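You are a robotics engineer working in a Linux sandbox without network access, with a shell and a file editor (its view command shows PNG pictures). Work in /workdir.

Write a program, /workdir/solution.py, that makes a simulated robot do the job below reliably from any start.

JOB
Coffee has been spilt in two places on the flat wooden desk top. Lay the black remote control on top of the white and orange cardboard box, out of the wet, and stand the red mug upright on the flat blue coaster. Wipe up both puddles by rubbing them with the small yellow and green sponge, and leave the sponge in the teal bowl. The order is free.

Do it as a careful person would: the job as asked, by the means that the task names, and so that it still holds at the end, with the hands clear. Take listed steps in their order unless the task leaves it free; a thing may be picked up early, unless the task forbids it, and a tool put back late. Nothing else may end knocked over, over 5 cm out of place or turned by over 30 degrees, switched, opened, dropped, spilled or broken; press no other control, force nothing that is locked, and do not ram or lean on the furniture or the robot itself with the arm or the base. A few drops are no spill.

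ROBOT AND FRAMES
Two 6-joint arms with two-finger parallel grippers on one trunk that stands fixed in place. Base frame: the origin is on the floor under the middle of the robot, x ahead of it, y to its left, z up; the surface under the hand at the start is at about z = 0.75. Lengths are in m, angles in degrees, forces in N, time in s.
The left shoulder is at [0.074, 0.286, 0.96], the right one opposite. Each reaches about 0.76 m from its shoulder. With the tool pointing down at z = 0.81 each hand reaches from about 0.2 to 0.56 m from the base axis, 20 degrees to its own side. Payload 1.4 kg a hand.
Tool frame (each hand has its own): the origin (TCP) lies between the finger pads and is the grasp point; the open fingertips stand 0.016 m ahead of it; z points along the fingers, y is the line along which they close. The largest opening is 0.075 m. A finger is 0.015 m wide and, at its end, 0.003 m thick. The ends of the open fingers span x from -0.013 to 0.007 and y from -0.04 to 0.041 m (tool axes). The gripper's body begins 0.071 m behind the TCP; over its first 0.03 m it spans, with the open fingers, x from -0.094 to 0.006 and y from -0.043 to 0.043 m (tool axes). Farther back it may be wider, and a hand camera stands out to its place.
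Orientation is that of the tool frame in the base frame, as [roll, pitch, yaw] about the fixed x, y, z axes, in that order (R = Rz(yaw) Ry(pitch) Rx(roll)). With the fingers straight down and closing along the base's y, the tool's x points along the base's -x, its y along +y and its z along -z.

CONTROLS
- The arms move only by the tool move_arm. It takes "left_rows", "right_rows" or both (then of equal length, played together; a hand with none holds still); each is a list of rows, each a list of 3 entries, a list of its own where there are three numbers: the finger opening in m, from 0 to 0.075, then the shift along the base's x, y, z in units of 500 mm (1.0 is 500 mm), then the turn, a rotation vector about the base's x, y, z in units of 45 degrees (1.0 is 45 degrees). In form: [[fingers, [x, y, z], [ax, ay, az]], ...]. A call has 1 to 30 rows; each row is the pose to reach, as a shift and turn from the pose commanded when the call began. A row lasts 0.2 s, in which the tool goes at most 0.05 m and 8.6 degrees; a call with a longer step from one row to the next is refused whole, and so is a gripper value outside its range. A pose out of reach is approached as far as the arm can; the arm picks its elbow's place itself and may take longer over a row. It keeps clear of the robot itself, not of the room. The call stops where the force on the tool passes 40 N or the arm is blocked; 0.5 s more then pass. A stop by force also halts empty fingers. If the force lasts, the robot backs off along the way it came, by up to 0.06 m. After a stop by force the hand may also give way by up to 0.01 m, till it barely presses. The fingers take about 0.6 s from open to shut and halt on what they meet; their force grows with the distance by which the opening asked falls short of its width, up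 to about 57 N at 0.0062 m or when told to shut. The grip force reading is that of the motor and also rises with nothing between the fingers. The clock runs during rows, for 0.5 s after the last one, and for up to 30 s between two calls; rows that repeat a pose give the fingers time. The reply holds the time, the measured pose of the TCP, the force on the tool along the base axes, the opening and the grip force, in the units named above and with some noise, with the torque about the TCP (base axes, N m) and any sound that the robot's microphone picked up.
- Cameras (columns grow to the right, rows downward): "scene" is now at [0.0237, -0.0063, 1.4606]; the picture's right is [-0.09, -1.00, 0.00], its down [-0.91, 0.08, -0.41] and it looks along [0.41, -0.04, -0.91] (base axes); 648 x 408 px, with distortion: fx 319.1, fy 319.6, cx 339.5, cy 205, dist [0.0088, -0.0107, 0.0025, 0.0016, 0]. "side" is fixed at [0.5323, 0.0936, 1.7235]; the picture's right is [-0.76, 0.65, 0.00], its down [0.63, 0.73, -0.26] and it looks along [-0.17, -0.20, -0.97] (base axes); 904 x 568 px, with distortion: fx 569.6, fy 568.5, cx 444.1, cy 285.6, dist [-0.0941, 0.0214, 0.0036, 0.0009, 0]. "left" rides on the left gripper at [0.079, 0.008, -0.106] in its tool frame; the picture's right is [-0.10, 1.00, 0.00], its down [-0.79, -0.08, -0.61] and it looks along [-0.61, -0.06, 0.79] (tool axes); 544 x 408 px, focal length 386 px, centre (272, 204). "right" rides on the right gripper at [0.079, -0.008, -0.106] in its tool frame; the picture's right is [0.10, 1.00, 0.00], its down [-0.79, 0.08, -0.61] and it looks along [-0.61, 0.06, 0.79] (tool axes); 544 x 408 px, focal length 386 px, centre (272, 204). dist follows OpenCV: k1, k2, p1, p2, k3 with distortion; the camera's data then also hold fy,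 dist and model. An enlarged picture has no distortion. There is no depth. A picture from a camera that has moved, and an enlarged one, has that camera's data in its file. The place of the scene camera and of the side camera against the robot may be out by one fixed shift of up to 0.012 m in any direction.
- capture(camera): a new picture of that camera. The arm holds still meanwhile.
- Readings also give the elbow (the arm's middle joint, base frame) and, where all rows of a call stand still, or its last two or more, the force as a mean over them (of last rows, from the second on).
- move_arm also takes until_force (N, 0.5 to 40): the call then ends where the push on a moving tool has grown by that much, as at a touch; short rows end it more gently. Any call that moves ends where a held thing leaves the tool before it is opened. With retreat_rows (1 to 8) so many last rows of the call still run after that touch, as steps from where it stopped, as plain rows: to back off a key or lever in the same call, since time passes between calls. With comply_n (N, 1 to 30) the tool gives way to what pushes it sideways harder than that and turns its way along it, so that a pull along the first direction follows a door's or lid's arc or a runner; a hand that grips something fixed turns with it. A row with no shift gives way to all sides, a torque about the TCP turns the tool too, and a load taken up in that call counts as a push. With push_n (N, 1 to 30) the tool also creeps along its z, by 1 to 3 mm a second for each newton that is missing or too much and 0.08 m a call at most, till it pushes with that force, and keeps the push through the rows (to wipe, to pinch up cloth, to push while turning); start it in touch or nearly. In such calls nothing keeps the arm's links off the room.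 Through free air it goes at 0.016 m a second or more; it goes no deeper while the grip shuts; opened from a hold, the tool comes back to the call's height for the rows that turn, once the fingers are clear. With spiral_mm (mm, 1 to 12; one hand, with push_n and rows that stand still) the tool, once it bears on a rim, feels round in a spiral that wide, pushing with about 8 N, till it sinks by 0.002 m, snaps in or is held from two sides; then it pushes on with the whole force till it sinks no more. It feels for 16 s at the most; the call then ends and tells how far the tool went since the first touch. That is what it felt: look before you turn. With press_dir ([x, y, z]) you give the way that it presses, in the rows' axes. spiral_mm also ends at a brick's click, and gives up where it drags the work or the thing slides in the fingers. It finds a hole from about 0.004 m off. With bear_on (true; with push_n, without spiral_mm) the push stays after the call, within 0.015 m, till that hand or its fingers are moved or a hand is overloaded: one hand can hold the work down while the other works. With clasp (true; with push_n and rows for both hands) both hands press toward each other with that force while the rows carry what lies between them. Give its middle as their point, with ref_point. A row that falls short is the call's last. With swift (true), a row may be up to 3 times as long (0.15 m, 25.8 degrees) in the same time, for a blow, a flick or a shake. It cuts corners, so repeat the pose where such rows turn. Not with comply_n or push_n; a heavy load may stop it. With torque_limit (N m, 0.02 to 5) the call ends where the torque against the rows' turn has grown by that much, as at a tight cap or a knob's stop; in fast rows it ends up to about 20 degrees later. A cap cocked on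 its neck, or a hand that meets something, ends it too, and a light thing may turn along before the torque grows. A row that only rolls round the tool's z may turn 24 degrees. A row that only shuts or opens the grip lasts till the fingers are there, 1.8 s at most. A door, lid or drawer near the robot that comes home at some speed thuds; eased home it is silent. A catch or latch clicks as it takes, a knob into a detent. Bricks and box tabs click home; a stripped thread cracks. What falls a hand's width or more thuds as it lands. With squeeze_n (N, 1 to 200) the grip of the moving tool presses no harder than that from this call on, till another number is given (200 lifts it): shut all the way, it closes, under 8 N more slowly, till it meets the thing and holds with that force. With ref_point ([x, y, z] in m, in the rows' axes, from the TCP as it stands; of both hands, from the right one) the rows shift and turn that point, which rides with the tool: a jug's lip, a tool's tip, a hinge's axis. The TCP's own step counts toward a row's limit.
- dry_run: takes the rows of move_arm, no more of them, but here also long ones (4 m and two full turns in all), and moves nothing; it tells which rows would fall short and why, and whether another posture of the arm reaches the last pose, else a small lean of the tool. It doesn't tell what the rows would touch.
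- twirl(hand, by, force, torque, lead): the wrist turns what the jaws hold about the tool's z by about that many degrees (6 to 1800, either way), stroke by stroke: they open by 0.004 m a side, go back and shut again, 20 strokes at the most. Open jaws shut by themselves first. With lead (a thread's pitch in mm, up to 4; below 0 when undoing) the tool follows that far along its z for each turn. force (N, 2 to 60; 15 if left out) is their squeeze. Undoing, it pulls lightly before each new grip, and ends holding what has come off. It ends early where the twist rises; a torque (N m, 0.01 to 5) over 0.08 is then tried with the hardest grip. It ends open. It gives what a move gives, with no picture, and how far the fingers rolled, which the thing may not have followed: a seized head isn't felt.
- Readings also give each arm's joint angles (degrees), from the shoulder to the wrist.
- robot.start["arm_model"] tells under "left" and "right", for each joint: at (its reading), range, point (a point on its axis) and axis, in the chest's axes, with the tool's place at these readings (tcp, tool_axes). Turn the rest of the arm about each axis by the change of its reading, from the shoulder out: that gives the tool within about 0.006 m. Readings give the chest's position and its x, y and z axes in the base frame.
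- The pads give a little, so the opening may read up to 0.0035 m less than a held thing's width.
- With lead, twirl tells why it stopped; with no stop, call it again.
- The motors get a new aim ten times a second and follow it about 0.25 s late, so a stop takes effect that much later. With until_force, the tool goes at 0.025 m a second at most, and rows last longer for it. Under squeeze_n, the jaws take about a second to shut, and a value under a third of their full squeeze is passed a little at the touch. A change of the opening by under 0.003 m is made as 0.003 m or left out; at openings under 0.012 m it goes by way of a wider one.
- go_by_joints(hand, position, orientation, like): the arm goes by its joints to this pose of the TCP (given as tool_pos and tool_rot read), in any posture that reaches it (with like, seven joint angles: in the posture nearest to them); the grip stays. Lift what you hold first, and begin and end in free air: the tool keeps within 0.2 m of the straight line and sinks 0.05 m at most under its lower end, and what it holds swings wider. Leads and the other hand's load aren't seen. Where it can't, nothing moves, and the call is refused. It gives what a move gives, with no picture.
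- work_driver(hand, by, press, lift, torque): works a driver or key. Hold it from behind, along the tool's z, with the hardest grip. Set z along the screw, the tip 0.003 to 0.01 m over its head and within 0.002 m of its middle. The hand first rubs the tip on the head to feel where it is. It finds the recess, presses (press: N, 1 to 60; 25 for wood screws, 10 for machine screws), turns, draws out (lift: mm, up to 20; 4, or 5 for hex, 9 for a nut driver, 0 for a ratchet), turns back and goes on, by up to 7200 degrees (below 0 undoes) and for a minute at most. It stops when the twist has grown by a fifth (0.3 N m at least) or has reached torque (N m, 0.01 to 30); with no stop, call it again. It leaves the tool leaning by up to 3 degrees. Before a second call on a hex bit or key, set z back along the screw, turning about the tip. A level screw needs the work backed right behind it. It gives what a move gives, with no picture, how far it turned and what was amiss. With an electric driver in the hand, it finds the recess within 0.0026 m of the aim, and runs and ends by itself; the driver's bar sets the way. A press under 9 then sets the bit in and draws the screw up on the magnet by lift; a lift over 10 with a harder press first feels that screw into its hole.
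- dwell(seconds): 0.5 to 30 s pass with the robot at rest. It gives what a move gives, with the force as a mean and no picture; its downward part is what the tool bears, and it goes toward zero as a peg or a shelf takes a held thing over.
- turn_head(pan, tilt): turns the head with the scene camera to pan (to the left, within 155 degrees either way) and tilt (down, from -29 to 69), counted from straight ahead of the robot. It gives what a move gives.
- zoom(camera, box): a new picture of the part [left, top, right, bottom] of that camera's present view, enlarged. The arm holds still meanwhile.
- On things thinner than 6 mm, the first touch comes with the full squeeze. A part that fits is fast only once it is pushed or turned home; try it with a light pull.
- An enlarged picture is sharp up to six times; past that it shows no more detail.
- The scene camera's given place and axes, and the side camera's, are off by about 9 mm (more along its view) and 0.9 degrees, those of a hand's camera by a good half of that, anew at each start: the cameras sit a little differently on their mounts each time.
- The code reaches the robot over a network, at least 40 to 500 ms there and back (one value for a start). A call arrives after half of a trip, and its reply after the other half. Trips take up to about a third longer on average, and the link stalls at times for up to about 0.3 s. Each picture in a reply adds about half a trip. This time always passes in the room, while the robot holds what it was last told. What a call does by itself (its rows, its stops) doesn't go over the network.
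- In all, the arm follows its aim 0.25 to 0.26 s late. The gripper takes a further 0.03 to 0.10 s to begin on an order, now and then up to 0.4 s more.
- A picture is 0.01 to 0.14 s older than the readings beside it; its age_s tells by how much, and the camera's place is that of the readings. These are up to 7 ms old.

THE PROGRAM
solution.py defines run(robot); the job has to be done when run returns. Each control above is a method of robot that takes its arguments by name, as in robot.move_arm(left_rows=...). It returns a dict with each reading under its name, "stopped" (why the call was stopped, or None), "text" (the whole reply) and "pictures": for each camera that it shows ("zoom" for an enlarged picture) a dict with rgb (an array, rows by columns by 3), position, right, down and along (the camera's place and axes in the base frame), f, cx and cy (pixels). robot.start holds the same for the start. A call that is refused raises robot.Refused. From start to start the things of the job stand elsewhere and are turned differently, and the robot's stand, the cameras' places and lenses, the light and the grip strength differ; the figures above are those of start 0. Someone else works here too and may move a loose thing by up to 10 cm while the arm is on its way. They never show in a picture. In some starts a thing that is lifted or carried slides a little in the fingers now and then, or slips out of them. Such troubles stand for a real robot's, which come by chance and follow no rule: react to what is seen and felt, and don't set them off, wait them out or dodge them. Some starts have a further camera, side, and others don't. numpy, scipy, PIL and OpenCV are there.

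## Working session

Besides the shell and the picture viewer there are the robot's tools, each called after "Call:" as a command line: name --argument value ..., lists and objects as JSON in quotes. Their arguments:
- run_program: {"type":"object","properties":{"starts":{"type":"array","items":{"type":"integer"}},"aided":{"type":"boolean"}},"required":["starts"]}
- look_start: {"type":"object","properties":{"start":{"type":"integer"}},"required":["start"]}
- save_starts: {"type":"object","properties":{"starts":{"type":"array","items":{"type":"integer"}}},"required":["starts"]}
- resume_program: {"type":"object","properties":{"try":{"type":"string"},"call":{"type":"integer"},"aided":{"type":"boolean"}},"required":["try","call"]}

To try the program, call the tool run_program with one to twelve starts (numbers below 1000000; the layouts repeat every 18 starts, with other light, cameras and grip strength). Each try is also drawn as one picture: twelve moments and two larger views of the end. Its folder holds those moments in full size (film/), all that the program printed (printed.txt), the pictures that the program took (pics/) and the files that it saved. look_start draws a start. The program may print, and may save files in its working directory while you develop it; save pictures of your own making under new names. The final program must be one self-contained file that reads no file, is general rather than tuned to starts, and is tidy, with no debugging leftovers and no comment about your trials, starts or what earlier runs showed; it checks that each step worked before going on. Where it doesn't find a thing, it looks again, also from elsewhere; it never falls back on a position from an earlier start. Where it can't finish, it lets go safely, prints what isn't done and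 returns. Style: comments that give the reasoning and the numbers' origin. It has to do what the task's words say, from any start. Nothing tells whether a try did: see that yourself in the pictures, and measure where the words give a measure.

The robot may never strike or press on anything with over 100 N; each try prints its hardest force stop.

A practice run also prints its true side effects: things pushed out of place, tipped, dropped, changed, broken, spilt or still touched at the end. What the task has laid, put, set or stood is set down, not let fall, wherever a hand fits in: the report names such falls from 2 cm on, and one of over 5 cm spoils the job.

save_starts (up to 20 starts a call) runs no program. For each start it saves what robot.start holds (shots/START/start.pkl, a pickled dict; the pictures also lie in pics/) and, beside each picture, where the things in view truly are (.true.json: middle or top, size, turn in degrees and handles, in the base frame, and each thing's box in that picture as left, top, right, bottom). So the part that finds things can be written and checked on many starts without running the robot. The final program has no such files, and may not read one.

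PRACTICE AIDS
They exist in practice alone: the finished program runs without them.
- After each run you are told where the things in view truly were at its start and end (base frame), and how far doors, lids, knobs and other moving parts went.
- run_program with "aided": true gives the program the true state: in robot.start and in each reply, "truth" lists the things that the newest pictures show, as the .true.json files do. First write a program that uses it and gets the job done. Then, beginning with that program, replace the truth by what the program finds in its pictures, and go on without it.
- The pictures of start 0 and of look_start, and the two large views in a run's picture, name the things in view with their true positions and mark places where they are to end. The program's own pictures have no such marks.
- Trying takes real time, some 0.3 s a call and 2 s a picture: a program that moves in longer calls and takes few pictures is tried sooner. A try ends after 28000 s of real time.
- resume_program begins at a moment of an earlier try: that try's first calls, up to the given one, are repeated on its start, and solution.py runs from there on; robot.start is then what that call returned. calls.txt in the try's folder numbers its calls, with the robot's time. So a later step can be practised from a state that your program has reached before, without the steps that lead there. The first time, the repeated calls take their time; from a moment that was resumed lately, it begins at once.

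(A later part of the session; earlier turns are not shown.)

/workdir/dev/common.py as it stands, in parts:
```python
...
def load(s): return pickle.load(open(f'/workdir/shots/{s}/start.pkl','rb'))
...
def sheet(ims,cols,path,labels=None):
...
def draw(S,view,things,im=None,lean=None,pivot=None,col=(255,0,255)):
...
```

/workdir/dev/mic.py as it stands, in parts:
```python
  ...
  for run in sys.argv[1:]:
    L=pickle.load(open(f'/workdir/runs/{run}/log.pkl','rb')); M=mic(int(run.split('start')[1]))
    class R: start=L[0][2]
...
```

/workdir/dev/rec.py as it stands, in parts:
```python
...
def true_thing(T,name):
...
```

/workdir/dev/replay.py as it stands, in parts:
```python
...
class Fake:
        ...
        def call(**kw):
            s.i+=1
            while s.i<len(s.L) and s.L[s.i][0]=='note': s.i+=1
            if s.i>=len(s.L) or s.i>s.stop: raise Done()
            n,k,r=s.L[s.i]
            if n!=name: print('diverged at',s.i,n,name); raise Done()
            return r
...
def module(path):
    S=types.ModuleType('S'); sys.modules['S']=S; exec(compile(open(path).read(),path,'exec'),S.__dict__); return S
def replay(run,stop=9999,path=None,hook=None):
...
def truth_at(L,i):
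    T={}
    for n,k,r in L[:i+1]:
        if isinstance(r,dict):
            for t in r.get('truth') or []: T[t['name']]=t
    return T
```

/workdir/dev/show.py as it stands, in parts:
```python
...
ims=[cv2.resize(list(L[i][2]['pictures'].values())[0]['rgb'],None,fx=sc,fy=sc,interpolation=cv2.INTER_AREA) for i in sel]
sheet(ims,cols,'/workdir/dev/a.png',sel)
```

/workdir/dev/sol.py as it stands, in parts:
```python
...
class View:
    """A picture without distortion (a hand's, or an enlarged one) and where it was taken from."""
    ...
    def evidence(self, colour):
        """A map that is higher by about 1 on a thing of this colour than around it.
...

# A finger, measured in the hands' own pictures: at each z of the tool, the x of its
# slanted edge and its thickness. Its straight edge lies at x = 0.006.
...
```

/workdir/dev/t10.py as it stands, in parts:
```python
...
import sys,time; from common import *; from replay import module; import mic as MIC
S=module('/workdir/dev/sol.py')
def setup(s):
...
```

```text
All is done.

start 28: the program ran to its end; ended at 241 s after 193 calls; force stops 0; side effects: none; picture: runs/013_start28/film.png
truly, at the start (base frame, m): remote control middle [0.49, 0.05, 0.76], turned -90.0 degrees; thermal box middle [0.474, 0.236, 0.783], turned 84.0 degrees; mug middle [0.345, 0.186, 0.8], turned -83.0 degrees; printed coaster middle [0.634, 0.221, 0.76], turned 126.0 degrees; sponge middle [0.332, -0.132, 0.766]; food bowl middle [0.499, -0.217, 0.771], turned 154.0 degrees; remote control dimmer key middle [0.485, 0.041, 0.771], slid to -0.0 (shut 0.0, open 0.002); remote control brighter key middle [0.51, 0.059, 0.771], slid to -0.0 (shut 0.0, open 0.002); remote control input key middle [0.535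, 0.041, 0.771], slid to -0.0 (shut 0.0, open 0.002); remote control power key middle [0.558, 0.059, 0.771], slid to -0.0 (shut 0.0, open 0.002); black keyboard mute key middle [0.45, 0.422, 0.774], slid to -0.0 (shut 0.0, open 0.004); black keyboard number pad enter key middle [0.469, 0.422, 0.774], slid to -0.0 (shut 0.0, open 0.004); black keyboard number pad dot key middle [0.45, 0.441, 0.774], slid to -0.0 (shut 0.0, open 0.004); black keyboard calc key middle [0.488, 0.423, 0.774], slid to -0.0 (shut 0.0, open 0.004); black keyboard number pad three key middle [0.469, 0.441, 0.774], slid to -0.0 (shut 0.0, open 0.004); black keyboard plus key middle [0.507, 0.423, 0.774], slid to -0.0 (shut 0.0, open 0.004)
truly, at the end (base frame, m): remote control middle [0.471, 0.23, 0.823], turned -8.0 degrees; thermal box middle [0.474, 0.236, 0.783], turned 84.0 degrees; mug middle [0.649, 0.223, 0.814], turned -2.0 degrees; printed coaster middle [0.634, 0.221, 0.76], turned 127.0 degrees; sponge middle [0.499, -0.218, 0.781]; food bowl middle [0.499, -0.217, 0.771], turned 154.0 degrees; gamepad right stick middle [0.352, 0.548, 0.799], turned to -0.0 degrees (shut -20.0, open 20.0); gamepad left stick middle [0.343, 0.591, 0.799], turned to -0.0 degrees (shut -20.0, open 20.0); gamepad middle [0.341, 0.569, 0.773], turned -78.0 degrees; gamepad cross key middle [0.36, 0.618, 0.791], slid to -0.0 (shut 0.0, open 0.002); black keyboard number pad dot key middle [0.45, 0.441, 0.774], slid to -0.0 (shut 0.0, open 0.004); black keyboard mute key middle [0.45, 0.422, 0.774], slid to -0.0 (shut 0.0, open 0.004); black keyboard number pad zero key middle [0.449, 0.46, 0.774], slid to -0.0 (shut 0.0, open 0.004); black keyboard right key middle [0.449, 0.479, 0.774], slid to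 -0.0 (shut 0.0, open 0.004); remote control power key middle [0.471, 0.299, 0.834], slid to -0.0 (shut 0.0, open 0.002); black keyboard down key middle [0.448, 0.498, 0.774], slid to -0.0 (shut 0.0, open 0.004)
truly, parts that move: remote control dimmer key slides from 0 (shut) to 2 (open) mm: -0 at the start, -0 to -0 on the way, -0 at the end; remote control brighter key slides from 0 (shut) to 2 (open) mm: -0 at the start, -0 to -0 on the way, -0 at the end; remote control input key slides from 0 (shut) to 2 (open) mm: -0 at the start, -0 to -0 on the way, -0 at the end; remote control power key slides from 0 (shut) to 2 (open) mm: -0 at the start, -0 to -0 on the way, -0 at the end; black keyboard mute key slides from 0 (shut) to 4 (open) mm: -0 at the start, -0 to -0 on the way, -0 at the end; black keyboard number pad enter key slides from 0 (shut) to 4 (open) mm: -0 at the start, -0 to -0 on the way, -0 at the end; black keyboard number pad dot key slides from 0 (shut) to 4 (open) mm: -0 at the start, -0 to -0 on the way, -0 at the end; black keyboard calc key slides from 0 (shut) to 4 (open) mm: -0 at the start, -0 to -0 on the way, -0 at the end
All is done.

start 29: the program ran to its end; ended at 220 s after 156 calls; force stops 0; side effects: none; picture: runs/013_start29/film.png
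truly, at the start (base frame, m): remote control middle [0.579, 0.008, 0.76], turned -87.0 degrees; thermal box middle [0.38, 0.239, 0.783], turned -153.0 degrees; mug middle [0.399, 0.079, 0.8], turned 156.0 degrees; printed coaster middle [0.567, 0.172, 0.76], turned 160.0 degrees; sponge middle [0.282, -0.16, 0.766]; food bowl middle [0.386, -0.316, 0.771], turned -4.0 degrees; black keyboard mute key middle [0.4, 0.372, 0.774], slid to -0.0 (shut 0.0, open 0.004); black keyboard number pad enter key middle [0.419, 0.372, 0.774], slid to -0.0 (shut 0.0, open 0.004); black keyboard calc key middle [0.438, 0.373, 0.774], slid to -0.0 (shut 0.0, open 0.004); remote control dimmer key middle [0.574, -0.001, 0.771], slid to -0.0 (shut 0.0, open 0.002); black keyboard number pad dot key middle [0.4, 0.391, 0.774], slid to -0.0 (shut 0.0, open 0.004); black keyboard plus key middle [0.457, 0.373, 0.774], slid to -0.0 (shut 0.0, open 0.004); black keyboard number pad three key middle [0.419, 0.391, 0.774], slid to -0.0 (shut 0.0, open 0.004); black keyboard number pad six key middle [0.438, 0.392, 0.774], slid to -0.0 (shut 0.0, open 0.004); remote control brighter key middle [0.598, 0.018, 0.771], slid to -0.0 (shut 0.0, open 0.002); black keyboard number pad minus key middle [0.476, 0.374, 0.774], slid to -0.0 (shut 0.0, open 0.004)
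truly, at the end (base frame, m): remote control middle [0.359, 0.271, 0.765], turned 118.0 degrees; thermal box middle [0.331, 0.154, 0.783], turned -153.0 degrees; mug middle [0.556, 0.174, 0.814], turned -180.0 degrees; printed coaster middle [0.567, 0.172, 0.76], turned 160.0 degrees; sponge middle [0.384, -0.319, 0.781]; food bowl middle [0.386, -0.315, 0.771], turned -3.0 degrees; gamepad right stick middle [0.302, 0.498, 0.799], turned to -0.0 degrees (shut -20.0, open 20.0); gamepad two key middle [0.325, 0.474, 0.79], slid to -0.0 (shut 0.0, open 0.002); gamepad left stick middle [0.293, 0.541, 0.799], turned to -0.0 degrees (shut -20.0, open 20.0); gamepad one key middle [0.33, 0.489, 0.79], slid to -0.0 (shut 0.0, open 0.002); gamepad pause key middle [0.324, 0.525, 0.791], slid to -0.0 (shut 0.0, open 0.002); gamepad middle [0.291, 0.519, 0.773], turned -78.0 degrees; gamepad cross key middle [0.31, 0.568, 0.791], slid to -0.0 (shut 0.0, open 0.002); black keyboard right key middle [0.399, 0.429, 0.774], slid to -0.0 (shut 0.0, open 0.004); black keyboard down key middle [0.398, 0.448, 0.774], slid to -0.0 (shut 0.0, open 0.004); black keyboard number pad zero key middle [0.399, 0.41, 0.774], slid to -0.0 (shut 0.0, open 0.004)
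truly, parts that move: black keyboard mute key slides from 0 (shut) to 4 (open) mm: -0 at the start, -0 to -0 on the way, -0 at the end; black keyboard number pad enter key slides from 0 (shut) to 4 (open) mm: -0 at the start, -0 to -0 on the way, -0 at the end; black keyboard calc key slides from 0 (shut) to 4 (open) mm: -0 at the start, -0 to -0 on the way, -0 at the end; remote control dimmer key slides from 0 (shut) to 2 (open) mm: -0 at the start, -0 to -0 on the way, -0 at the end; black keyboard number pad dot key slides from 0 (shut) to 4 (open) mm: -0 at the start, -0 to -0 on the way, -0 at the end; black keyboard plus key slides from 0 (shut) to 4 (open) mm: -0 at the start, -0 to -0 on the way, -0 at the end; black keyboard number pad three key slides from 0 (shut) to 4 (open) mm: -0 at the start, -0 to -0 on the way, -0 at the end; black keyboard number pad six key slides from 0 (shut) to 4 (open) mm: -0 at the start, -0 to -0 on the way, -0 at the end
While laying the remote on the box: there is no way to take the remote where it has to go.
While laying the remote on the box: there is no way to take the remote where it has to go.
Not done: laying the remote on the box.

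start 30: the program ran to its end; ended at 203 s after 158 calls; force stops 0; side effects: none; picture: runs/013_start30/film.png
truly, at the start (base frame, m): remote control middle [0.49, 0.0, 0.76], turned -90.0 degrees; thermal box middle [0.494, 0.156, 0.783], turned -84.0 degrees; mug middle [0.36, 0.131, 0.8], turned 89.0 degrees; printed coaster middle [0.632, 0.126, 0.76], turned -65.0 degrees; sponge middle [0.362, -0.213, 0.766]; food bowl middle [0.507, -0.262, 0.771], turned -162.0 degrees; remote control dimmer key middle [0.485, -0.009, 0.771], slid to -0.0 (shut 0.0, open 0.002); remote control brighter key middle [0.51, 0.009, 0.771], slid to -0.0 (shut 0.0, open 0.002); remote control input key middle [0.535, -0.009, 0.771], slid to -0.0 (shut 0.0, open 0.002); remote control power key middle [0.558, 0.009, 0.771], slid to -0.0 (shut 0.0, open 0.002); black keyboard mute key middle [0.45, 0.372, 0.774], slid to -0.0 (shut 0.0, open 0.004); black keyboard number pad enter key middle [0.469, 0.372, 0.774], slid to -0.0 (shut 0.0, open 0.004); black keyboard number pad dot key middle [0.45, 0.391, 0.774], slid to -0.0 (shut 0.0, open 0.004); black keyboard calc key middle [0.488, 0.373, 0.774], slid to -0.0 (shut 0.0, open 0.004); black keyboard number pad three key middle [0.469, 0.391, 0.774], slid to -0.0 (shut 0.0, open 0.004); black keyboard plus key middle [0.507, 0.373, 0.774], slid to -0.0 (shut 0.0, open 0.004)
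truly, at the end (base frame, m): remote control middle [0.494, 0.149, 0.823], turned -176.0 degrees; thermal box middle [0.494, 0.156, 0.783], turned -84.0 degrees; mug middle [0.36, 0.13, 0.8], turned 90.0 degrees; printed coaster middle [0.632, 0.126, 0.76], turned -65.0 degrees; sponge middle [0.507, -0.262, 0.777]; food bowl middle [0.507, -0.262, 0.771], turned -162.0 degrees; gamepad right stick middle [0.352, 0.498, 0.799], turned to -0.0 degrees (shut -20.0, open 20.0); gamepad left stick middle [0.343, 0.541, 0.799], turned to -0.0 degrees (shut -20.0, open 20.0); gamepad two key middle [0.375, 0.474, 0.79], slid to -0.0 (shut 0.0, open 0.002); gamepad one key middle [0.38, 0.489, 0.79], slid to -0.0 (shut 0.0, open 0.002); gamepad pause key middle [0.374, 0.525, 0.791], slid to -0.0 (shut 0.0, open 0.002); gamepad middle [0.341, 0.519, 0.773], turned -78.0 degrees; gamepad cross key middle [0.36, 0.568, 0.791], slid to -0.0 (shut 0.0, open 0.002); black keyboard right key middle [0.449, 0.429, 0.774], slid to -0.0 (shut 0.0, open 0.004); black keyboard down key middle [0.448, 0.448, 0.774], slid to -0.0 (shut 0.0, open 0.004); black keyboard number pad zero key middle [0.449, 0.41, 0.774], slid to -0.0 (shut 0.0, open 0.004)
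truly, parts that move: remote control dimmer key slides from 0 (shut) to 2 (open) mm: -0 at the start, -0 to -0 on the way, -0 at the end; remote control brighter key slides from 0 (shut) to 2 (open) mm: -0 at the start, -0 to -0 on the way, -0 at the end; remote control input key slides from 0 (shut) to 2 (open) mm: -0 at the start, -0 to -0 on the way, -0 at the end; remote control power key slides from 0 (shut) to 2 (open) mm: -0 at the start, -0 to -0 on the way, -0 at the end; black keyboard mute key slides from 0 (shut) to 4 (open) mm: -0 at the start, -0 to -0 on the way, -0 at the end; black keyboard number pad enter key slides from 0 (shut) to 4 (open) mm: -0 at the start, -0 to -0 on the way, -0 at the end; black keyboard number pad dot key slides from 0 (shut) to 4 (open) mm: -0 at the start, -0 to -0 on the way, -0 at the end; black keyboard calc key slides from 0 (shut) to 4 (open) mm: -0 at the start, -0 to -0 on the way, -0 at the end
While standing the mug on the coaster: the left hand has met something on its way down.
While standing the mug on the coaster: the left hand has met something on its way down.
While standing the mug on the coaster: the left hand has met something on its way down.
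  STOP 119.4 stopped in row 2 (right hand): the held thing left the tool; the comma
Not done: standing the mug on the coaster.

start 31: the program ran to its end; ended at 204 s after 172 calls; force stops 0; side effects: none; picture: runs/013_start31/film.png
truly, at the start (base frame, m): remote control middle [0.54, 0.0, 0.76], turned -90.0 degrees; thermal box middle [0.532, 0.147, 0.783], turned -80.0 degrees; mug middle [0.399, 0.077, 0.8], turned -90.0 degrees; printed coaster middle [0.683, 0.121, 0.76], turned -64.0 degrees; sponge middle [0.39, -0.203, 0.766]; food bowl middle [0.56, -0.266, 0.771], turned -77.0 degrees; remote control dimmer key middle [0.535, -0.009, 0.771], slid to -0.0 (shut 0.0, open 0.002); remote control brighter key middle [0.56, 0.009, 0.771], slid to -0.0 (shut 0.0, open 0.002); remote control input key middle [0.585, -0.009, 0.771], slid to -0.0 (shut 0.0, open 0.002); remote control power key middle [0.608, 0.009, 0.771], slid to -0.0 (shut 0.0, open 0.002)
truly, at the end (base frame, m): remote control middle [0.539, 0.147, 0.823], turned -160.0 degrees; thermal box middle [0.532, 0.147, 0.783], turned -80.0 degrees; mug middle [0.677, 0.105, 0.814], turned -101.0 degrees; printed coaster middle [0.683, 0.121, 0.76], turned -64.0 degrees; sponge middle [0.555, -0.274, 0.787]; food bowl middle [0.56, -0.266, 0.771], turned -77.0 degrees; gamepad right stick middle [0.402, 0.498, 0.799], turned to -0.0 degrees (shut -20.0, open 20.0); gamepad left stick middle [0.393, 0.541, 0.799], turned to -0.0 degrees (shut -20.0, open 20.0); gamepad middle [0.391, 0.519, 0.773], turned -78.0 degrees; gamepad pause key middle [0.424, 0.525, 0.791], slid to -0.0 (shut 0.0, open 0.002); gamepad cross key middle [0.41, 0.568, 0.791],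 slid to -0.0 (shut 0.0, open 0.002); black keyboard down key middle [0.498, 0.448, 0.774], slid to -0.0 (shut 0.0, open 0.004); black keyboard right key middle [0.499, 0.429, 0.774], slid to -0.0 (shut 0.0, open 0.004); black keyboard left key middle [0.498, 0.467, 0.774], slid to -0.0 (shut 0.0, open 0.004); black keyboard number pad zero key middle [0.499, 0.41, 0.774], slid to -0.0 (shut 0.0, open 0.004); black keyboard right ctrl key middle [0.497, 0.486, 0.774], slid to -0.0 (shut 0.0, open 0.004)
truly, parts that move: remote control dimmer key slides from 0 (shut) to 2 (open) mm: -0 at the start, -0 to -0 on the way, -0 at the end; remote control brighter key slides from 0 (shut) to 2 (open) mm: -0 at the start, -0 to -0 on the way, -0 at the end; remote control input key slides from 0 (shut) to 2 (open) mm: -0 at the start, -0 to -0 on the way, -0 at the end; remote control power key slides from 0 (shut) to 2 (open) mm: -0 at the start, -0 to -0 on the way, -0 at the end; gamepad right stick turns from -20 (shut) to 20 (open) degrees: 0 at the start, 0 to 0 on the way, -0 at the end; gamepad left stick turns from -20 (shut) to 20 (open) degrees: 0 at the start, 0 to 0 on the way, -0 at the end; gamepad pause key slides from 0 (shut) to 2 (open) mm: -0 at the start, -0 to -0 on the way, -0 at the end; black keyboard down key slides from 0 (shut) to 4 (open) mm: -0 at the start, -0 to -0 on the way, -0 at the end
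  STOP 122.0 stopped in row 4 (right hand): the held thing left the tool; the comma
  STOP 154.1 stopped in row 4 (right hand): the held thing left the tool; the comma
All is done.

start 32: the program ran to its end; ended at 316 s after 258 calls; force stops 0; side effects: none; picture: runs/013_start32/film.png
truly, at the start (base frame, m): remote control middle [0.444, -0.056, 0.76], turned 91.0 degrees; thermal box middle [0.436, 0.194, 0.783], turned -91.0 degrees; mug middle [0.315, 0.145, 0.8], turned 77.0 degrees; printed coaster middle [0.569, 0.144, 0.76], turned 6.0 degrees; sponge middle [0.308, -0.219, 0.766]; food bowl middle [0.527, -0.308, 0.771], turned 105.0 degrees; remote control power key middle [0.376, -0.066, 0.771], slid to -0.0 (shut 0.0, open 0.002); remote control input key middle [0.399, -0.048, 0.771], slid to -0.0 (shut 0.0, open 0.002); remote control brighter key middle [0.424, -0.065, 0.771], slid to -0.0 (shut 0.0, open 0.002); remote control dimmer key middle [0.449, -0.047, 0.771], slid to -0.0 (shut 0.0, open 0.002); black keyboard mute key middle [0.4, 0.322, 0.774], slid to -0.0 (shut 0.0, open 0.004); black keyboard number pad enter key middle [0.419, 0.322, 0.774], slid to -0.0 (shut 0.0, open 0.004); black keyboard calc key middle [0.438, 0.323, 0.774], slid to -0.0 (shut 0.0, open 0.004); black keyboard number pad dot key middle [0.4, 0.341, 0.774], slid to -0.0 (shut 0.0, open 0.004); black keyboard number pad three key middle [0.419, 0.341, 0.774], slid to -0.0 (shut 0.0, open 0.004); black keyboard plus key middle [0.457, 0.323, 0.774], slid to -0.0 (shut 0.0, open 0.004)
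truly, at the end (base frame, m): remote control middle [0.432, 0.187, 0.823], turned 2.0 degrees; thermal box middle [0.436, 0.194, 0.783], turned -90.0 degrees; mug middle [0.561, 0.154, 0.814], turned 142.0 degrees; printed coaster middle [0.569, 0.144, 0.76], turned 6.0 degrees; sponge middle [0.505, -0.289, 0.802]; food bowl middle [0.527, -0.308, 0.771], turned 105.0 degrees; gamepad right stick middle [0.302, 0.448, 0.799], turned to -0.0 degrees (shut -20.0, open 20.0); gamepad left stick middle [0.293, 0.491, 0.799], turned to -0.0 degrees (shut -20.0, open 20.0); gamepad pause key middle [0.324, 0.475, 0.791], slid to -0.0 (shut 0.0, open 0.002); gamepad middle [0.291, 0.469, 0.773], turned -78.0 degrees; gamepad cross key middle [0.31, 0.518, 0.791], slid to -0.0 (shut 0.0, open 0.002); black keyboard left key middle [0.398, 0.417, 0.774], slid to -0.0 (shut 0.0, open 0.004); black keyboard right ctrl key middle [0.397, 0.436, 0.774], slid to -0.0 (shut 0.0, open 0.004); black keyboard down key middle [0.398, 0.398, 0.774], slid to -0.0 (shut 0.0, open 0.004); black keyboard fn key middle [0.397, 0.455, 0.774], slid to -0.0 (shut 0.0, open 0.004); black keyboard right key middle [0.399, 0.379, 0.774], slid to -0.0 (shut 0.0, open 0.004)
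truly, parts that move: remote control power key slides from 0 (shut) to 2 (open) mm: -0 at the start, -0 to -0 on the way, -0 at the end; remote control input key slides from 0 (shut) to 2 (open) mm: -0 at the start, -0 to -0 on the way, -0 at the end; remote control brighter key slides from 0 (shut) to 2 (open) mm: -0 at the start, -0 to -0 on the way, -0 at the end; remote control dimmer key slides from 0 (shut) to 2 (open) mm: -0 at the start, -0 to -0 on the way, -0 at the end; black keyboard mute key slides from 0 (shut) to 4 (open) mm: -0 at the start, -0 to -0 on the way, -0 at the end; black keyboard number pad enter key slides from 0 (shut) to 4 (open) mm: -0 at the start, -0 to -0 on the way, -0 at the end; black keyboard calc key slides from 0 (shut) to 4 (open) mm: -0 at the start, -0 to -0 on the way, -0 at the end; black keyboard number pad dot key slides from 0 (shut) to 4 (open) mm: -0 at the start, -0 to -0 on the way, -0 at the end
  STOP 118.1 stopped in row 2 (right hand): the held thing left the tool; the comma
While wiping up the coffee: there is no way to take the sponge where it has to go.
While wiping up the coffee: there is no way to take the sponge where it has to go.
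Not done: wiping up the coffee.

start 33: the program ran to its end; ended at 219 s after 169 calls; force stops 0; side effects: none; picture: runs/013_start33/film.png
truly, at the start (base frame, m): remote control middle [0.54, 0.0, 0.76], turned -90.0 degrees; thermal box middle [0.507, 0.169, 0.783], turned -89.0 degrees; mug middle [0.39, 0.123, 0.8], turned 97.0 degrees; printed coaster middle [0.673, 0.18, 0.76], turned -141.0 degrees; sponge middle [0.39, -0.16, 0.766]; food bowl middle [0.504, -0.291, 0.771], turned 1.0 degrees; remote control dimmer key middle [0.535, -0.009, 0.771], slid to -0.0 (shut 0.0, open 0.002); remote control brighter key middle [0.56, 0.009, 0.771], slid to -0.0 (shut 0.0, open 0.002); remote control input key middle [0.585, -0.009, 0.771], slid to -0.0 (shut 0.0, open 0.002); remote control power key middle [0.608, 0.009, 0.771], slid to -0.0 (shut 0.0, open 0.002); black keyboard mute key middle [0.5, 0.372, 0.774], slid to -0.0 (shut 0.0, open 0.004); black keyboard number pad enter key middle [0.519, 0.372, 0.774], slid to -0.0 (shut 0.0, open 0.004); black keyboard number pad dot key middle [0.5, 0.391, 0.774], slid to -0.0 (shut 0.0, open 0.004); black keyboard calc key middle [0.538, 0.373, 0.774], slid to -0.0 (shut 0.0, open 0.004); black keyboard number pad three key middle [0.519, 0.391, 0.774], slid to -0.0 (shut 0.0, open 0.004); black keyboard number pad zero key middle [0.499, 0.41, 0.774], slid to -0.0 (shut 0.0, open 0.004)
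truly, at the end (base frame, m): remote control middle [0.506, 0.161, 0.823], turned -17.0 degrees; thermal box middle [0.507, 0.169, 0.783], turned -89.0 degrees; mug middle [0.665, 0.188, 0.814], turned 172.0 degrees; printed coaster middle [0.673, 0.18, 0.76], turned -141.0 degrees; sponge middle [0.503, -0.289, 0.778]; food bowl middle [0.504, -0.291, 0.771], turned 1.0 degrees; gamepad right stick middle [0.402, 0.498, 0.799], turned to -0.0 degrees (shut -20.0, open 20.0); gamepad left stick middle [0.393, 0.541, 0.799], turned to -0.0 degrees (shut -20.0, open 20.0); gamepad two key middle [0.425, 0.474, 0.79], slid to -0.0 (shut 0.0, open 0.002); gamepad one key middle [0.43, 0.489, 0.79], slid to -0.0 (shut 0.0, open 0.002); gamepad middle [0.391, 0.519, 0.773], turned -78.0 degrees; gamepad pause key middle [0.424, 0.525, 0.791], slid to -0.0 (shut 0.0, open 0.002); gamepad cross key middle [0.41, 0.568, 0.791], slid to -0.0 (shut 0.0, open 0.002); black keyboard right key middle [0.499, 0.429, 0.774], slid to -0.0 (shut 0.0, open 0.004); black keyboard down key middle [0.498, 0.448, 0.774], slid to -0.0 (shut 0.0, open 0.004); black keyboard number pad zero key middle [0.499, 0.41, 0.774], slid to -0.0 (shut 0.0, open 0.004)
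truly, parts that move: remote control dimmer key slides from 0 (shut) to 2 (open) mm: -0 at the start, -0 to -0 on the way, -0 at the end; remote control brighter key slides from 0 (shut) to 2 (open) mm: -0 at the start, -0 to -0 on the way, -0 at the end; remote control input key slides from 0 (shut) to 2 (open) mm: -0 at the start, -0 to -0 on the way, -0 at the end; remote control power key slides from 0 (shut) to 2 (open) mm: -0 at the start, -0 to -0 on the way, -0 at the end; black keyboard mute key slides from 0 (shut) to 4 (open) mm: -0 at the start, -0 to -0 on the way, -0 at the end; black keyboard number pad enter key slides from 0 (shut) to 4 (open) mm: -0 at the start, -0 to -0 on the way, -0 at the end; black keyboard number pad dot key slides from 0 (shut) to 4 (open) mm: -0 at the start, -0 to -0 on the way, -0 at the end; black keyboard calc key slides from 0 (shut) to 4 (open) mm: -0 at the start, -0 to -0 on the way, -0 at the end
All is done.
```

```bash
cd /workdir/dev; python tl.py 013_start30 8 26 | cut -c1-170; echo; python tl.py 013_start24 10 128 | cut -c1-150 | awk '!/ n1 / || /mug\[/' 
```

```text
8 c:right
9 z:scene
10 z:scene
11 z:scene
12 18s l n16 [0.332 0.144 0.896] lag[1 0 3] h-47 t56 w49.9 g0 F[2 0 2] 
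13 z:scene
14 c:left
15 20s l n7 [0.41  0.113 0.867] lag[-4  3  0] h-48 t55 w49.9 g0 F[-3  1  1] 
16 c:left
17 21s l n1 [0.41  0.102 0.864] lag[2 0 5] h-48 t57 w49.9 g0 F[0 0 3] 
18 22s l n1 [0.408 0.105 0.856] lag[ 1 -2  5] h-48 t56 w49.9 g0 F[ 0 -1  2] 
19 23s l n1 [0.413 0.105 0.853] lag[ 4 -4 10] h-48 t58 w49.9 g0 F[-1 -2  5] 
20 23s l n1 [0.414 0.105 0.852] lag[ 9 -7 17] h-48 t59 w49.9 g0 F[-2  0  4]  mug[0.36, 0.131, 0.801],89.0,0
21 24s l n2 [0.406 0.108 0.881] lag[-3  1 -4] h-48 t56 w49.9 g0 F[ 0  0 -3]  mug[0.36, 0.131, 0.8],89.0,0
22 28s l n16 [0.24  0.43  0.998] lag[ 0  0 -2] h30 t0 w75.1 g0 F[-2 -2 -2] 
23 z:scene
24 35s l n16 [0.341 0.131 0.894] lag[1 2 1] h-48 t56 w49.9 g0 F[0 0 3] 
25 z:scene
26 c:left

10 z:scene
11 z:scene
12 18s l n19 [0.319 0.208 0.891] lag[-3  1 -1] h-69 t56 w50.0 g0 F[-2 -1  1] 
13 z:scene
14 c:left
15 20s l n5 [0.382 0.172 0.884] lag[-3  1  1] h-70 t56 w50.0 g0 F[-5  1  1] 
16 c:left
23 26s l n2 [0.382 0.17  0.842] lag[1 0 3] h-70 t56 w9.2 g54 F[-2  0  2]  mug[0.337, 0.172, 0.801],142.0,0
24 28s l n5 [0.375 0.174 0.873] lag[ -7   4 -14] h-70 t54 w8.2 g55 F[ 0 -1 -6]  mug[0.329, 0.173, 0.829],144.0,2
25 28s l n1 [0.383 0.173 0.886] lag[ -7   6 -15] h-70 t55 w8.0 g55 F[ 1  0 -6]  mug[0.339, 0.173, 0.84],144.0,4
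26 34s l n20 [0.573 0.175 0.893] lag[-12   1 -17] h32 t54 w8.0 g55 F[-6  3 -2]  mug[0.58, 0.132, 0.846],-115.0,6
27 35s l n1 [0.574 0.175 0.891] lag[-11   0 -14] h32 t55 w8.0 g55 F[-1  1 -2]  mug[0.582, 0.132, 0.844],-115.0,6
28 z:scene
29 36s l n1 [0.578 0.179 0.887] lag[-11   1 -12] h33 t55 w8.0 g55 F[-3  1 -2]  mug[0.586, 0.135, 0.841],-114.0,5
30 37s l n1 [0.579 0.178 0.883] lag[-10   1 -12] h33 t55 w8.0 g55 F[ 2 -2  0]  mug[0.587, 0.135, 0.837],-114.0,5
31 38s l n1 [0.577 0.178 0.878] lag[-10   2 -11] h33 t55 w8.0 g55 F[ 0  0 -1]  mug[0.586, 0.136, 0.832],-114.0,5
32 38s l n1 [0.577 0.178 0.874] lag[-10   2 -11] h33 t55 w8.0 g55 F[ 1 -1 -1]  mug[0.586, 0.136, 0.827],-114.0,5
33 39s l n1 [0.578 0.178 0.868] lag[-10   2 -11] h33 t55 w8.0 g55 F[-1  0 -2]  mug[0.586, 0.135, 0.822],-114.0,5
34 40s l n1 [0.577 0.179 0.864] lag[-11   2 -11] h33 t55 w8.0 g55 F[0 0 0]  mug[0.586, 0.136, 0.817],-114.0,5
35 41s l n1 [0.578 0.177 0.862] lag[-10   1  -8] h33 t55 w8.0 g55 F[ 1 -1  0]  mug[0.588, 0.135, 0.816],-114.0,5
36 42s l n1 [0.58  0.177 0.861] lag[-7  0 -3] h33 t56 w8.0 g55 F[ 0 -1  1]  mug[0.59, 0.134, 0.816],-114.0,5
37 42s l n1 [0.583 0.177 0.86 ] lag[-2 -1  1] h33 t56 w8.0 g56 F[ 1 -1  2]  mug[0.594, 0.133, 0.815],-114.0,5
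38 z:scene
39 43s l n1 [0.582 0.175 0.86 ] lag[-1 -2  4] h33 t56 w8.0 g55 F[-9  6  2]  mug[0.594, 0.133, 0.815],-113.0,5
40 45s l n2 [0.582 0.176 0.86 ] lag[ 0 -1  4] h33 t56 w49.8 g0 F[-1  0 -1]  mug[0.597, 0.137, 0.814],-116.0,0
41 47s l n4 [0.569 0.17  0.891] lag[ -1   1 -10] h34 t55 w49.8 g0 F[ 2 -1 -2] 
43 52s l n18 [0.237 0.43  0.998] lag[-3  0 -2] h30 t0 w74.8 g0 F[-2 -3 -2] 
44 z:scene
45 59s l n19 [0.556 0.121 0.91 ] lag[-2  1  4] h38 t56 w49.8 g0 F[-5  4  1] 
46 z:scene
47 c:left
48 61s l n5 [0.588 0.185 0.89 ] lag[ 0 -1 -5] h38 t56 w49.8 g0 F[ 6 -4  0] 
49 c:left
56 67s l n2 [0.588 0.184 0.855] lag[ 2 -2  8] h38 t56 w9.2 g55 F[-1  0  2]  mug[0.599, 0.139, 0.814],-113.0,0
57 68s l n5 [0.574 0.189 0.87 ] lag[-14   5 -30] h38 t53 w8.8 g54 F[ 1  0 -6]  mug[0.58, 0.147, 0.822],-113.0,8
58 69s l n1 [0.589 0.184 0.902] lag[-13   4 -28] h38 t56 w8.8 g55 F[ 3 -2 -5]  mug[0.598, 0.14, 0.855],-113.0,4
59 72s l n5 [0.575 0.168 0.91 ] lag[ -9   6 -12] h32 t57 w8.6 g55 F[ 5 -2 -1]  mug[0.583, 0.127, 0.865],-118.0,4
60 z:scene mug[0.582, 0.127, 0.864],-118.0,4
61 73s l n1 [0.568 0.168 0.898] lag[-10   6 -18] h32 t56 w8.6 g55 F[ 2 -1 -2]  mug[0.574, 0.126, 0.853],-118.0,4
62 74s l n1 [0.57  0.166 0.899] lag[-10   5 -12] h32 t57 w8.6 g55 F[-2  1 -1]  mug[0.577, 0.125, 0.854],-118.0,4
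63 74s l n1 [0.57  0.166 0.894] lag[ -9   4 -12] h32 t57 w8.6 g55 F[0 0 0]  mug[0.577, 0.125, 0.85],-118.0,4
64 75s l n1 [0.569 0.167 0.889] lag[-10   4 -12] h32 t57 w8.6 g55 F[0 1 0]  mug[0.576, 0.125, 0.845],-118.0,4
65 76s l n1 [0.57  0.167 0.885] lag[ -9   4 -11] h32 t57 w8.6 g55 F[-1  0 -2]  mug[0.577, 0.125, 0.84],-118.0,4
66 77s l n1 [0.569 0.167 0.88 ] lag[ -9   3 -11] h32 t57 w8.6 g55 F[ 1 -1  1]  mug[0.577, 0.125, 0.836],-118.0,4
67 78s l n1 [0.569 0.168 0.874] lag[-10   4 -12] h32 t57 w8.6 g55 F[-1  0 -1]  mug[0.576, 0.125, 0.829],-118.0,4
68 78s l n1 [0.569 0.167 0.868] lag[-10   4 -13] h32 t57 w8.6 g56 F[-2  1 -1]  mug[0.576, 0.125, 0.824],-118.0,4
69 79s l n1 [0.57  0.167 0.864] lag[-10   4 -12] h32 t57 w8.6 g55 F[0 0 0]  mug[0.577, 0.125, 0.819],-118.0,4
70 80s l n1 [0.57  0.168 0.86 ] lag[ -9   4 -11] h32 t57 w8.6 g55 F[ 0 -1 -1]  mug[0.578, 0.124, 0.816],-118.0,4
71 81s l n1 [0.571 0.166 0.859] lag[-7  3 -7] h32 t57 w8.6 g55 F[1 0 0]  mug[0.579, 0.124, 0.815],-118.0,4
72 81s l n1 [0.573 0.165 0.859] lag[-3  1 -2] h32 t58 w8.6 g55 F[ 3 -2  1]  mug[0.582, 0.122, 0.815],-118.0,4
73 82s l n1 [0.574 0.165 0.858] lag[ 1 -1  2] h32 t59 w8.6 g54 F[ 4 -2  2]  mug[0.584, 0.122, 0.815],-118.0,4
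74 z:scene
75 83s l n1 [0.575 0.165 0.859] lag[1 0 4] h33 t56 w8.6 g55 F[-4  3  1]  mug[0.583, 0.122, 0.815],-117.0,3
76 85s l n2 [0.575 0.165 0.859] lag[1 0 5] h33 t57 w50.0 g0 F[0 0 2]  mug[0.585, 0.126, 0.814],-118.0,0
77 87s l n4 [0.559 0.16  0.889] lag[ -3   3 -10] h32 t55 w50.0 g0 F[-1  2 -1] 
79 92s l n18 [0.239 0.429 0.999] lag[-1 -1 -1] h30 t0 w75.0 g0 F[-1 -2 -2] 
80 z:scene
81 99s l n20 [ 0.431 -0.054  0.862] lag[0 2 3] h3 t40 w66.0 g0 F[-3  5  0]  wal[0.663, -0.137, 0.757],None,None
83 z:scene
84 c:left
85 102s l n7 [ 0.513 -0.057  0.817] lag[ 0 -2  6] h4 t41 w66.0 g0 F[-7  7  0] 
86 c:left
93 108s l n2 [ 0.514 -0.054  0.775] lag[ 2 -2  9] h4 t41 w41.6 g55 F[ 1 -1  2] 
94 109s l n5 [ 0.508 -0.048  0.801] lag[ -6   6 -19] h4 t38 w41.6 g54 F[-1  0 -3]  rem[0.508, -0.044, 0.785],92.0,3
96 115s l n18 [0.48  0.112 0.89 ] lag[-2  3  0] h-90 t41 w41.6 g55 F[ 1 -1 -1]  rem[0.481, 0.111, 0.876],-1.0,0
97 z:scene
112 128s l n2 [0.476 0.114 0.838] lag[ 0 -1  5] h-90 t41 w65.6 g0 F[0 0 1]  rem[0.478, 0.114, 0.823],-1.0,0
113 129s l n4 [0.472 0.129 0.87 ] lag[-4  0 -8] h-90 t40 w65.6 g0 F[ 0  0 -2] 
115 135s l n20 [0.298 0.359 0.907] lag[ 0 -1 -3] h-3 t7 w74.6 g0 F[ 2  0 -3] 
116 137s l n6 [0.239 0.428 1.   ] lag[-1 -2  0] h30 t0 w74.6 g0 F[ 0 -2 -1] 
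117 z:scene
118 144s l n19 [0.54  0.109 0.91 ] lag[0 3 4] h34 t50 w49.6 g0 F[-5  5 -1] 
119 z:scene
120 c:left
121 146s l n5 [0.569 0.17  0.89 ] lag[-2  0 -6] h34 t50 w49.6 g0 F[ 2 -2  0] 
122 c:left
```

```bash
cd /workdir/dev; cat > hf.py <<'E'
"""hf.py RUN call...: the refine results at these calls, drawn (green guess, magenta fit), with truth"""
import sys; from replay import *
run=sys.argv[1]; calls=list(map(int,sys.argv[3:])); shapes=sys.argv[2].split(',')
S,L,job,fits=replay(run,max(calls)+1); ims=[]; labs=[]
for c in calls:
    im=None; T=truth_at(L,c+3)
    for i,view,guess,k,(out,tip) in fits:
        name=[n for n in shapes if getattr(S,n.upper())==guess.shape]
        if i==c and name:
            t=true_thing(S,T,name[0])
            print(i,name[0],'guess',guess.foot.round(3),round(guess.yaw),'fit',out.foot.round(3),round(out.yaw),'sup %.2f'%out.support,'lean',tip.round(1),'true',t.foot.round(3),round(t.yaw))
            if im is None: im=(255*(view.rgb/255.)**0.7).astype(np.uint8); im[view.hidden>0]=im[view.hidden>0]*0.8+(0,0,40)
            im=draw(S,view,[guess],im,col=(0,255,0)); im=draw(S,view,[out],im,tip,k.get('pivot',out.foot))
    if im is not None: ims.append(im); labs.append(c)
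sheet(ims,min(len(ims),2 if len(ims)<5 else 3),'/workdir/dev/a.png',labs)
E
python hf.py 013_start30 mug 13 14 16 26
```

```text
While standing the mug on the coaster: the left hand has met something on its way down.
13 mug guess [0.371 0.1   0.753] 92 fit [0.373 0.101 0.753] 92 sup 0.87 lean [0. 0. 0.] true [0.36  0.112 0.753] 89
14 mug guess [0.399 0.072 0.733] 92 fit [0.385 0.087 0.743] 92 sup 0.70 lean [ 0.1 -1.9  0. ] true [0.36  0.112 0.753] 89
16 mug guess [0.385 0.087 0.743] 92 fit [0.38  0.085 0.748] 92 sup 0.86 lean [-0.2  0.9  0. ] true [0.36  0.112 0.753] 89
26 mug guess [0.391 0.081 0.737] 92 fit [0.373 0.099 0.747] 92 sup 0.71 lean [ 0.8 -1.7  0. ] true [0.36  0.112 0.753] 89
```

View /workdir/dev/a.png

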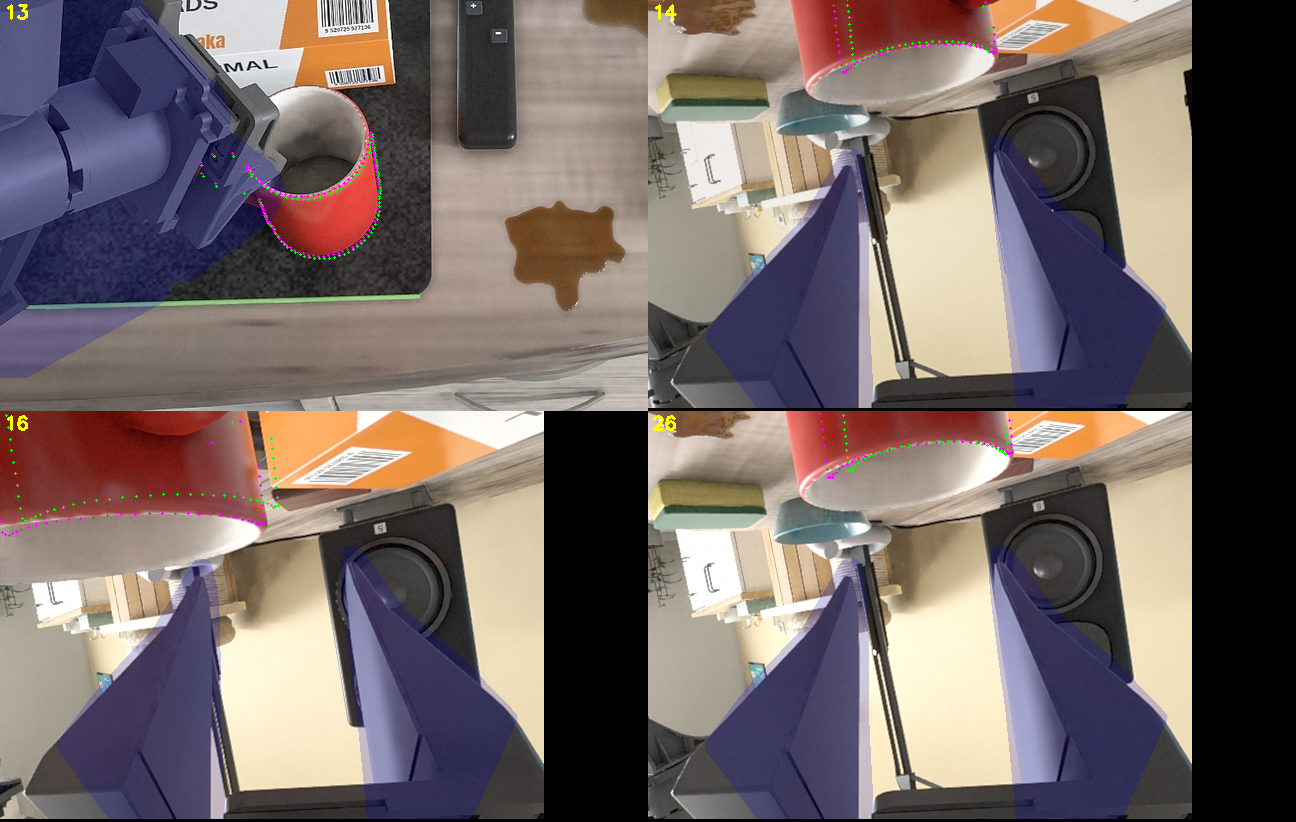

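```bash
cd /workdir/dev; cat > t12.py <<'E'
import sys; from replay import *
S=module('/workdir/dev/sol.py')
def views(run):
    L=pickle.load(open(f'/workdir/runs/{run}/log.pkl','rb'))
    return [(i,S.View(r['pictures']['left'])) for i,(n,k,r) in enumerate(L) if n=='capture' and k['camera']=='left'][1:]
ims=[];labs=[]
for s in (30,19,20,23,24,25,26,28,29,31,32,33):
    i,v=views(f'013_start{s}')[0]
    rgb=cv2.GaussianBlur(v.rgb.astype(np.float32),(0,0),.8)+6
    a=v.rgb[:200]; e=np.repeat((v.evidence('red')[:200,:,None]*255).astype(np.uint8),3,2)
    r=np.log(rgb[...,0]/rgb[...,1]); y=np.log(rgb[...,1]/rgb[...,2])
    g=np.clip((r-1.0*np.maximum(y,0))/0.8,0,1)[:200]
    ims.append(cv2.resize(np.hstack([a,e,np.repeat((g[...,None]*255).astype(np.uint8),3,2)]),None,fx=.42,fy=.6)); labs.append(s)
sheet(ims,2,'a.png',labs)
E
python t12.py
```

```text
(no output)
```

View /workdir/dev/a.png

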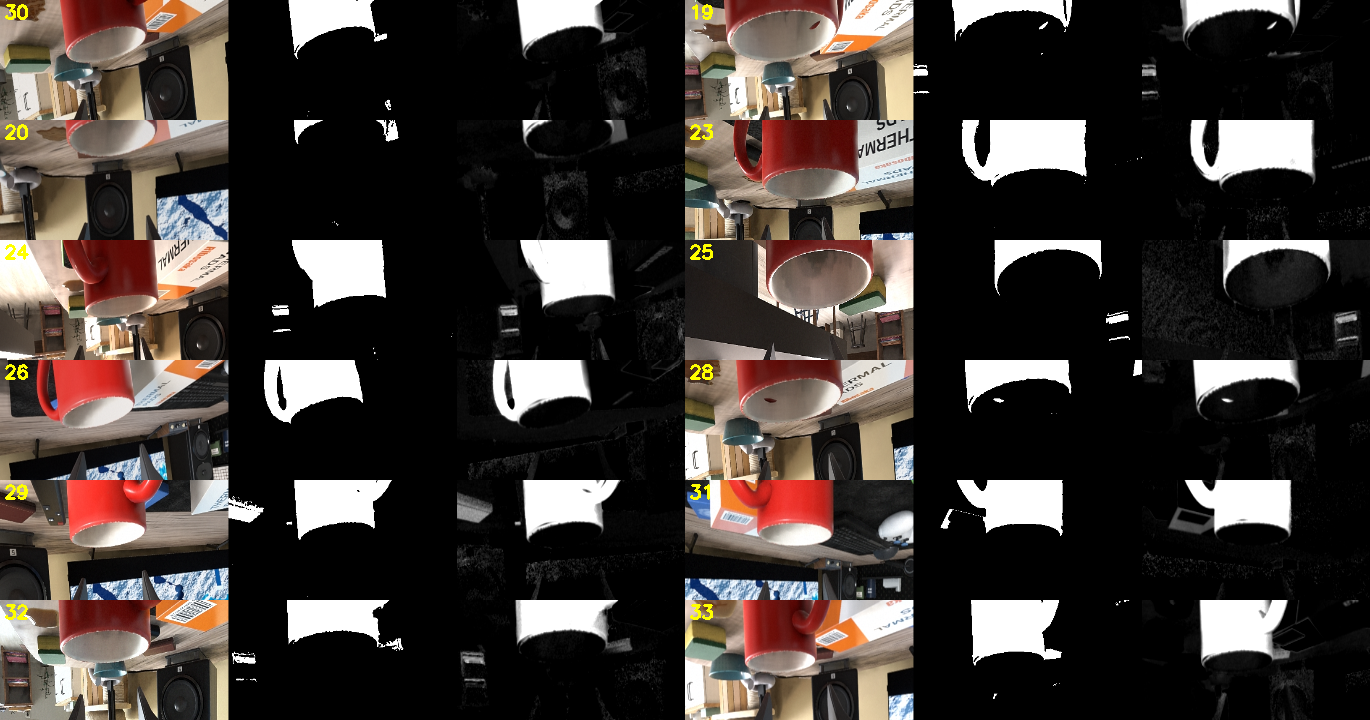

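```bash
cd /workdir/dev; python hf.py 013_start24 mug,coaster 38 44 80 117 | cut -c1-160
```

```text
38 mug guess [0.582 0.127 0.767] 244 fit [0.582 0.127 0.767] 244 sup 0.00 lean [0. 0. 0.] true [0.605 0.154 0.767] -116
44 mug guess [0.604 0.166 0.753] 0 fit [0.606 0.167 0.753] 0 sup 0.66 lean [0. 0. 0.] true [0.605 0.154 0.767] -116
44 mug guess [ 0.639 -0.139  0.753] 0 fit [ 0.642 -0.139  0.753] 0 sup 0.30 lean [0. 0. 0.] true [0.605 0.154 0.767] -116
44 mug guess [ 0.64  -0.138  0.753] 0 fit [ 0.642 -0.139  0.753] 0 sup 0.30 lean [0. 0. 0.] true [0.605 0.154 0.767] -116
44 mug guess [0.606 0.167 0.753] -112 fit [0.606 0.167 0.753] -112 sup 0.71 lean [0. 0. 0.] true [0.605 0.154 0.767] -116
44 coaster guess [0.573 0.143 0.753] -8 fit [0.573 0.144 0.753] -8 sup 0.53 lean [0. 0. 0.] true [0.597 0.146 0.753] 81
80 mug guess [0.594 0.154 0.753] 0 fit [0.595 0.154 0.753] 0 sup 0.62 lean [0. 0. 0.] true [0.594 0.143 0.767] -118
80 mug guess [ 0.639 -0.137  0.753] 0 fit [ 0.643 -0.139  0.753] 0 sup 0.28 lean [0. 0. 0.] true [0.594 0.143 0.767] -118
80 mug guess [0.595 0.154 0.753] -116 fit [0.595 0.155 0.753] -116 sup 0.71 lean [0. 0. 0.] true [0.594 0.143 0.767] -118
80 coaster guess [0.536 0.164 0.753] 75 fit [0.532 0.16  0.753] 80 sup 0.40 lean [0. 0. 0.] true [0.597 0.146 0.753] 81
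117 mug guess [0.594 0.154 0.753] 0 fit [0.595 0.154 0.753] 0 sup 0.62 lean [0. 0. 0.] true [0.594 0.143 0.767] -118
117 mug guess [ 0.64  -0.14   0.753] 0 fit [ 0.642 -0.139  0.753] 0 sup 0.28 lean [0. 0. 0.] true [0.594 0.143 0.767] -118
117 mug guess [0.595 0.154 0.753] -116 fit [0.595 0.155 0.753] -116 sup 0.70 lean [0. 0. 0.] true [0.594 0.143 0.767] -118
117 coaster guess [0.565 0.164 0.753] -15 fit [0.563 0.165 0.753] -17 sup 0.45 lean [0. 0. 0.] true [0.597 0.146 0.753] 81
```

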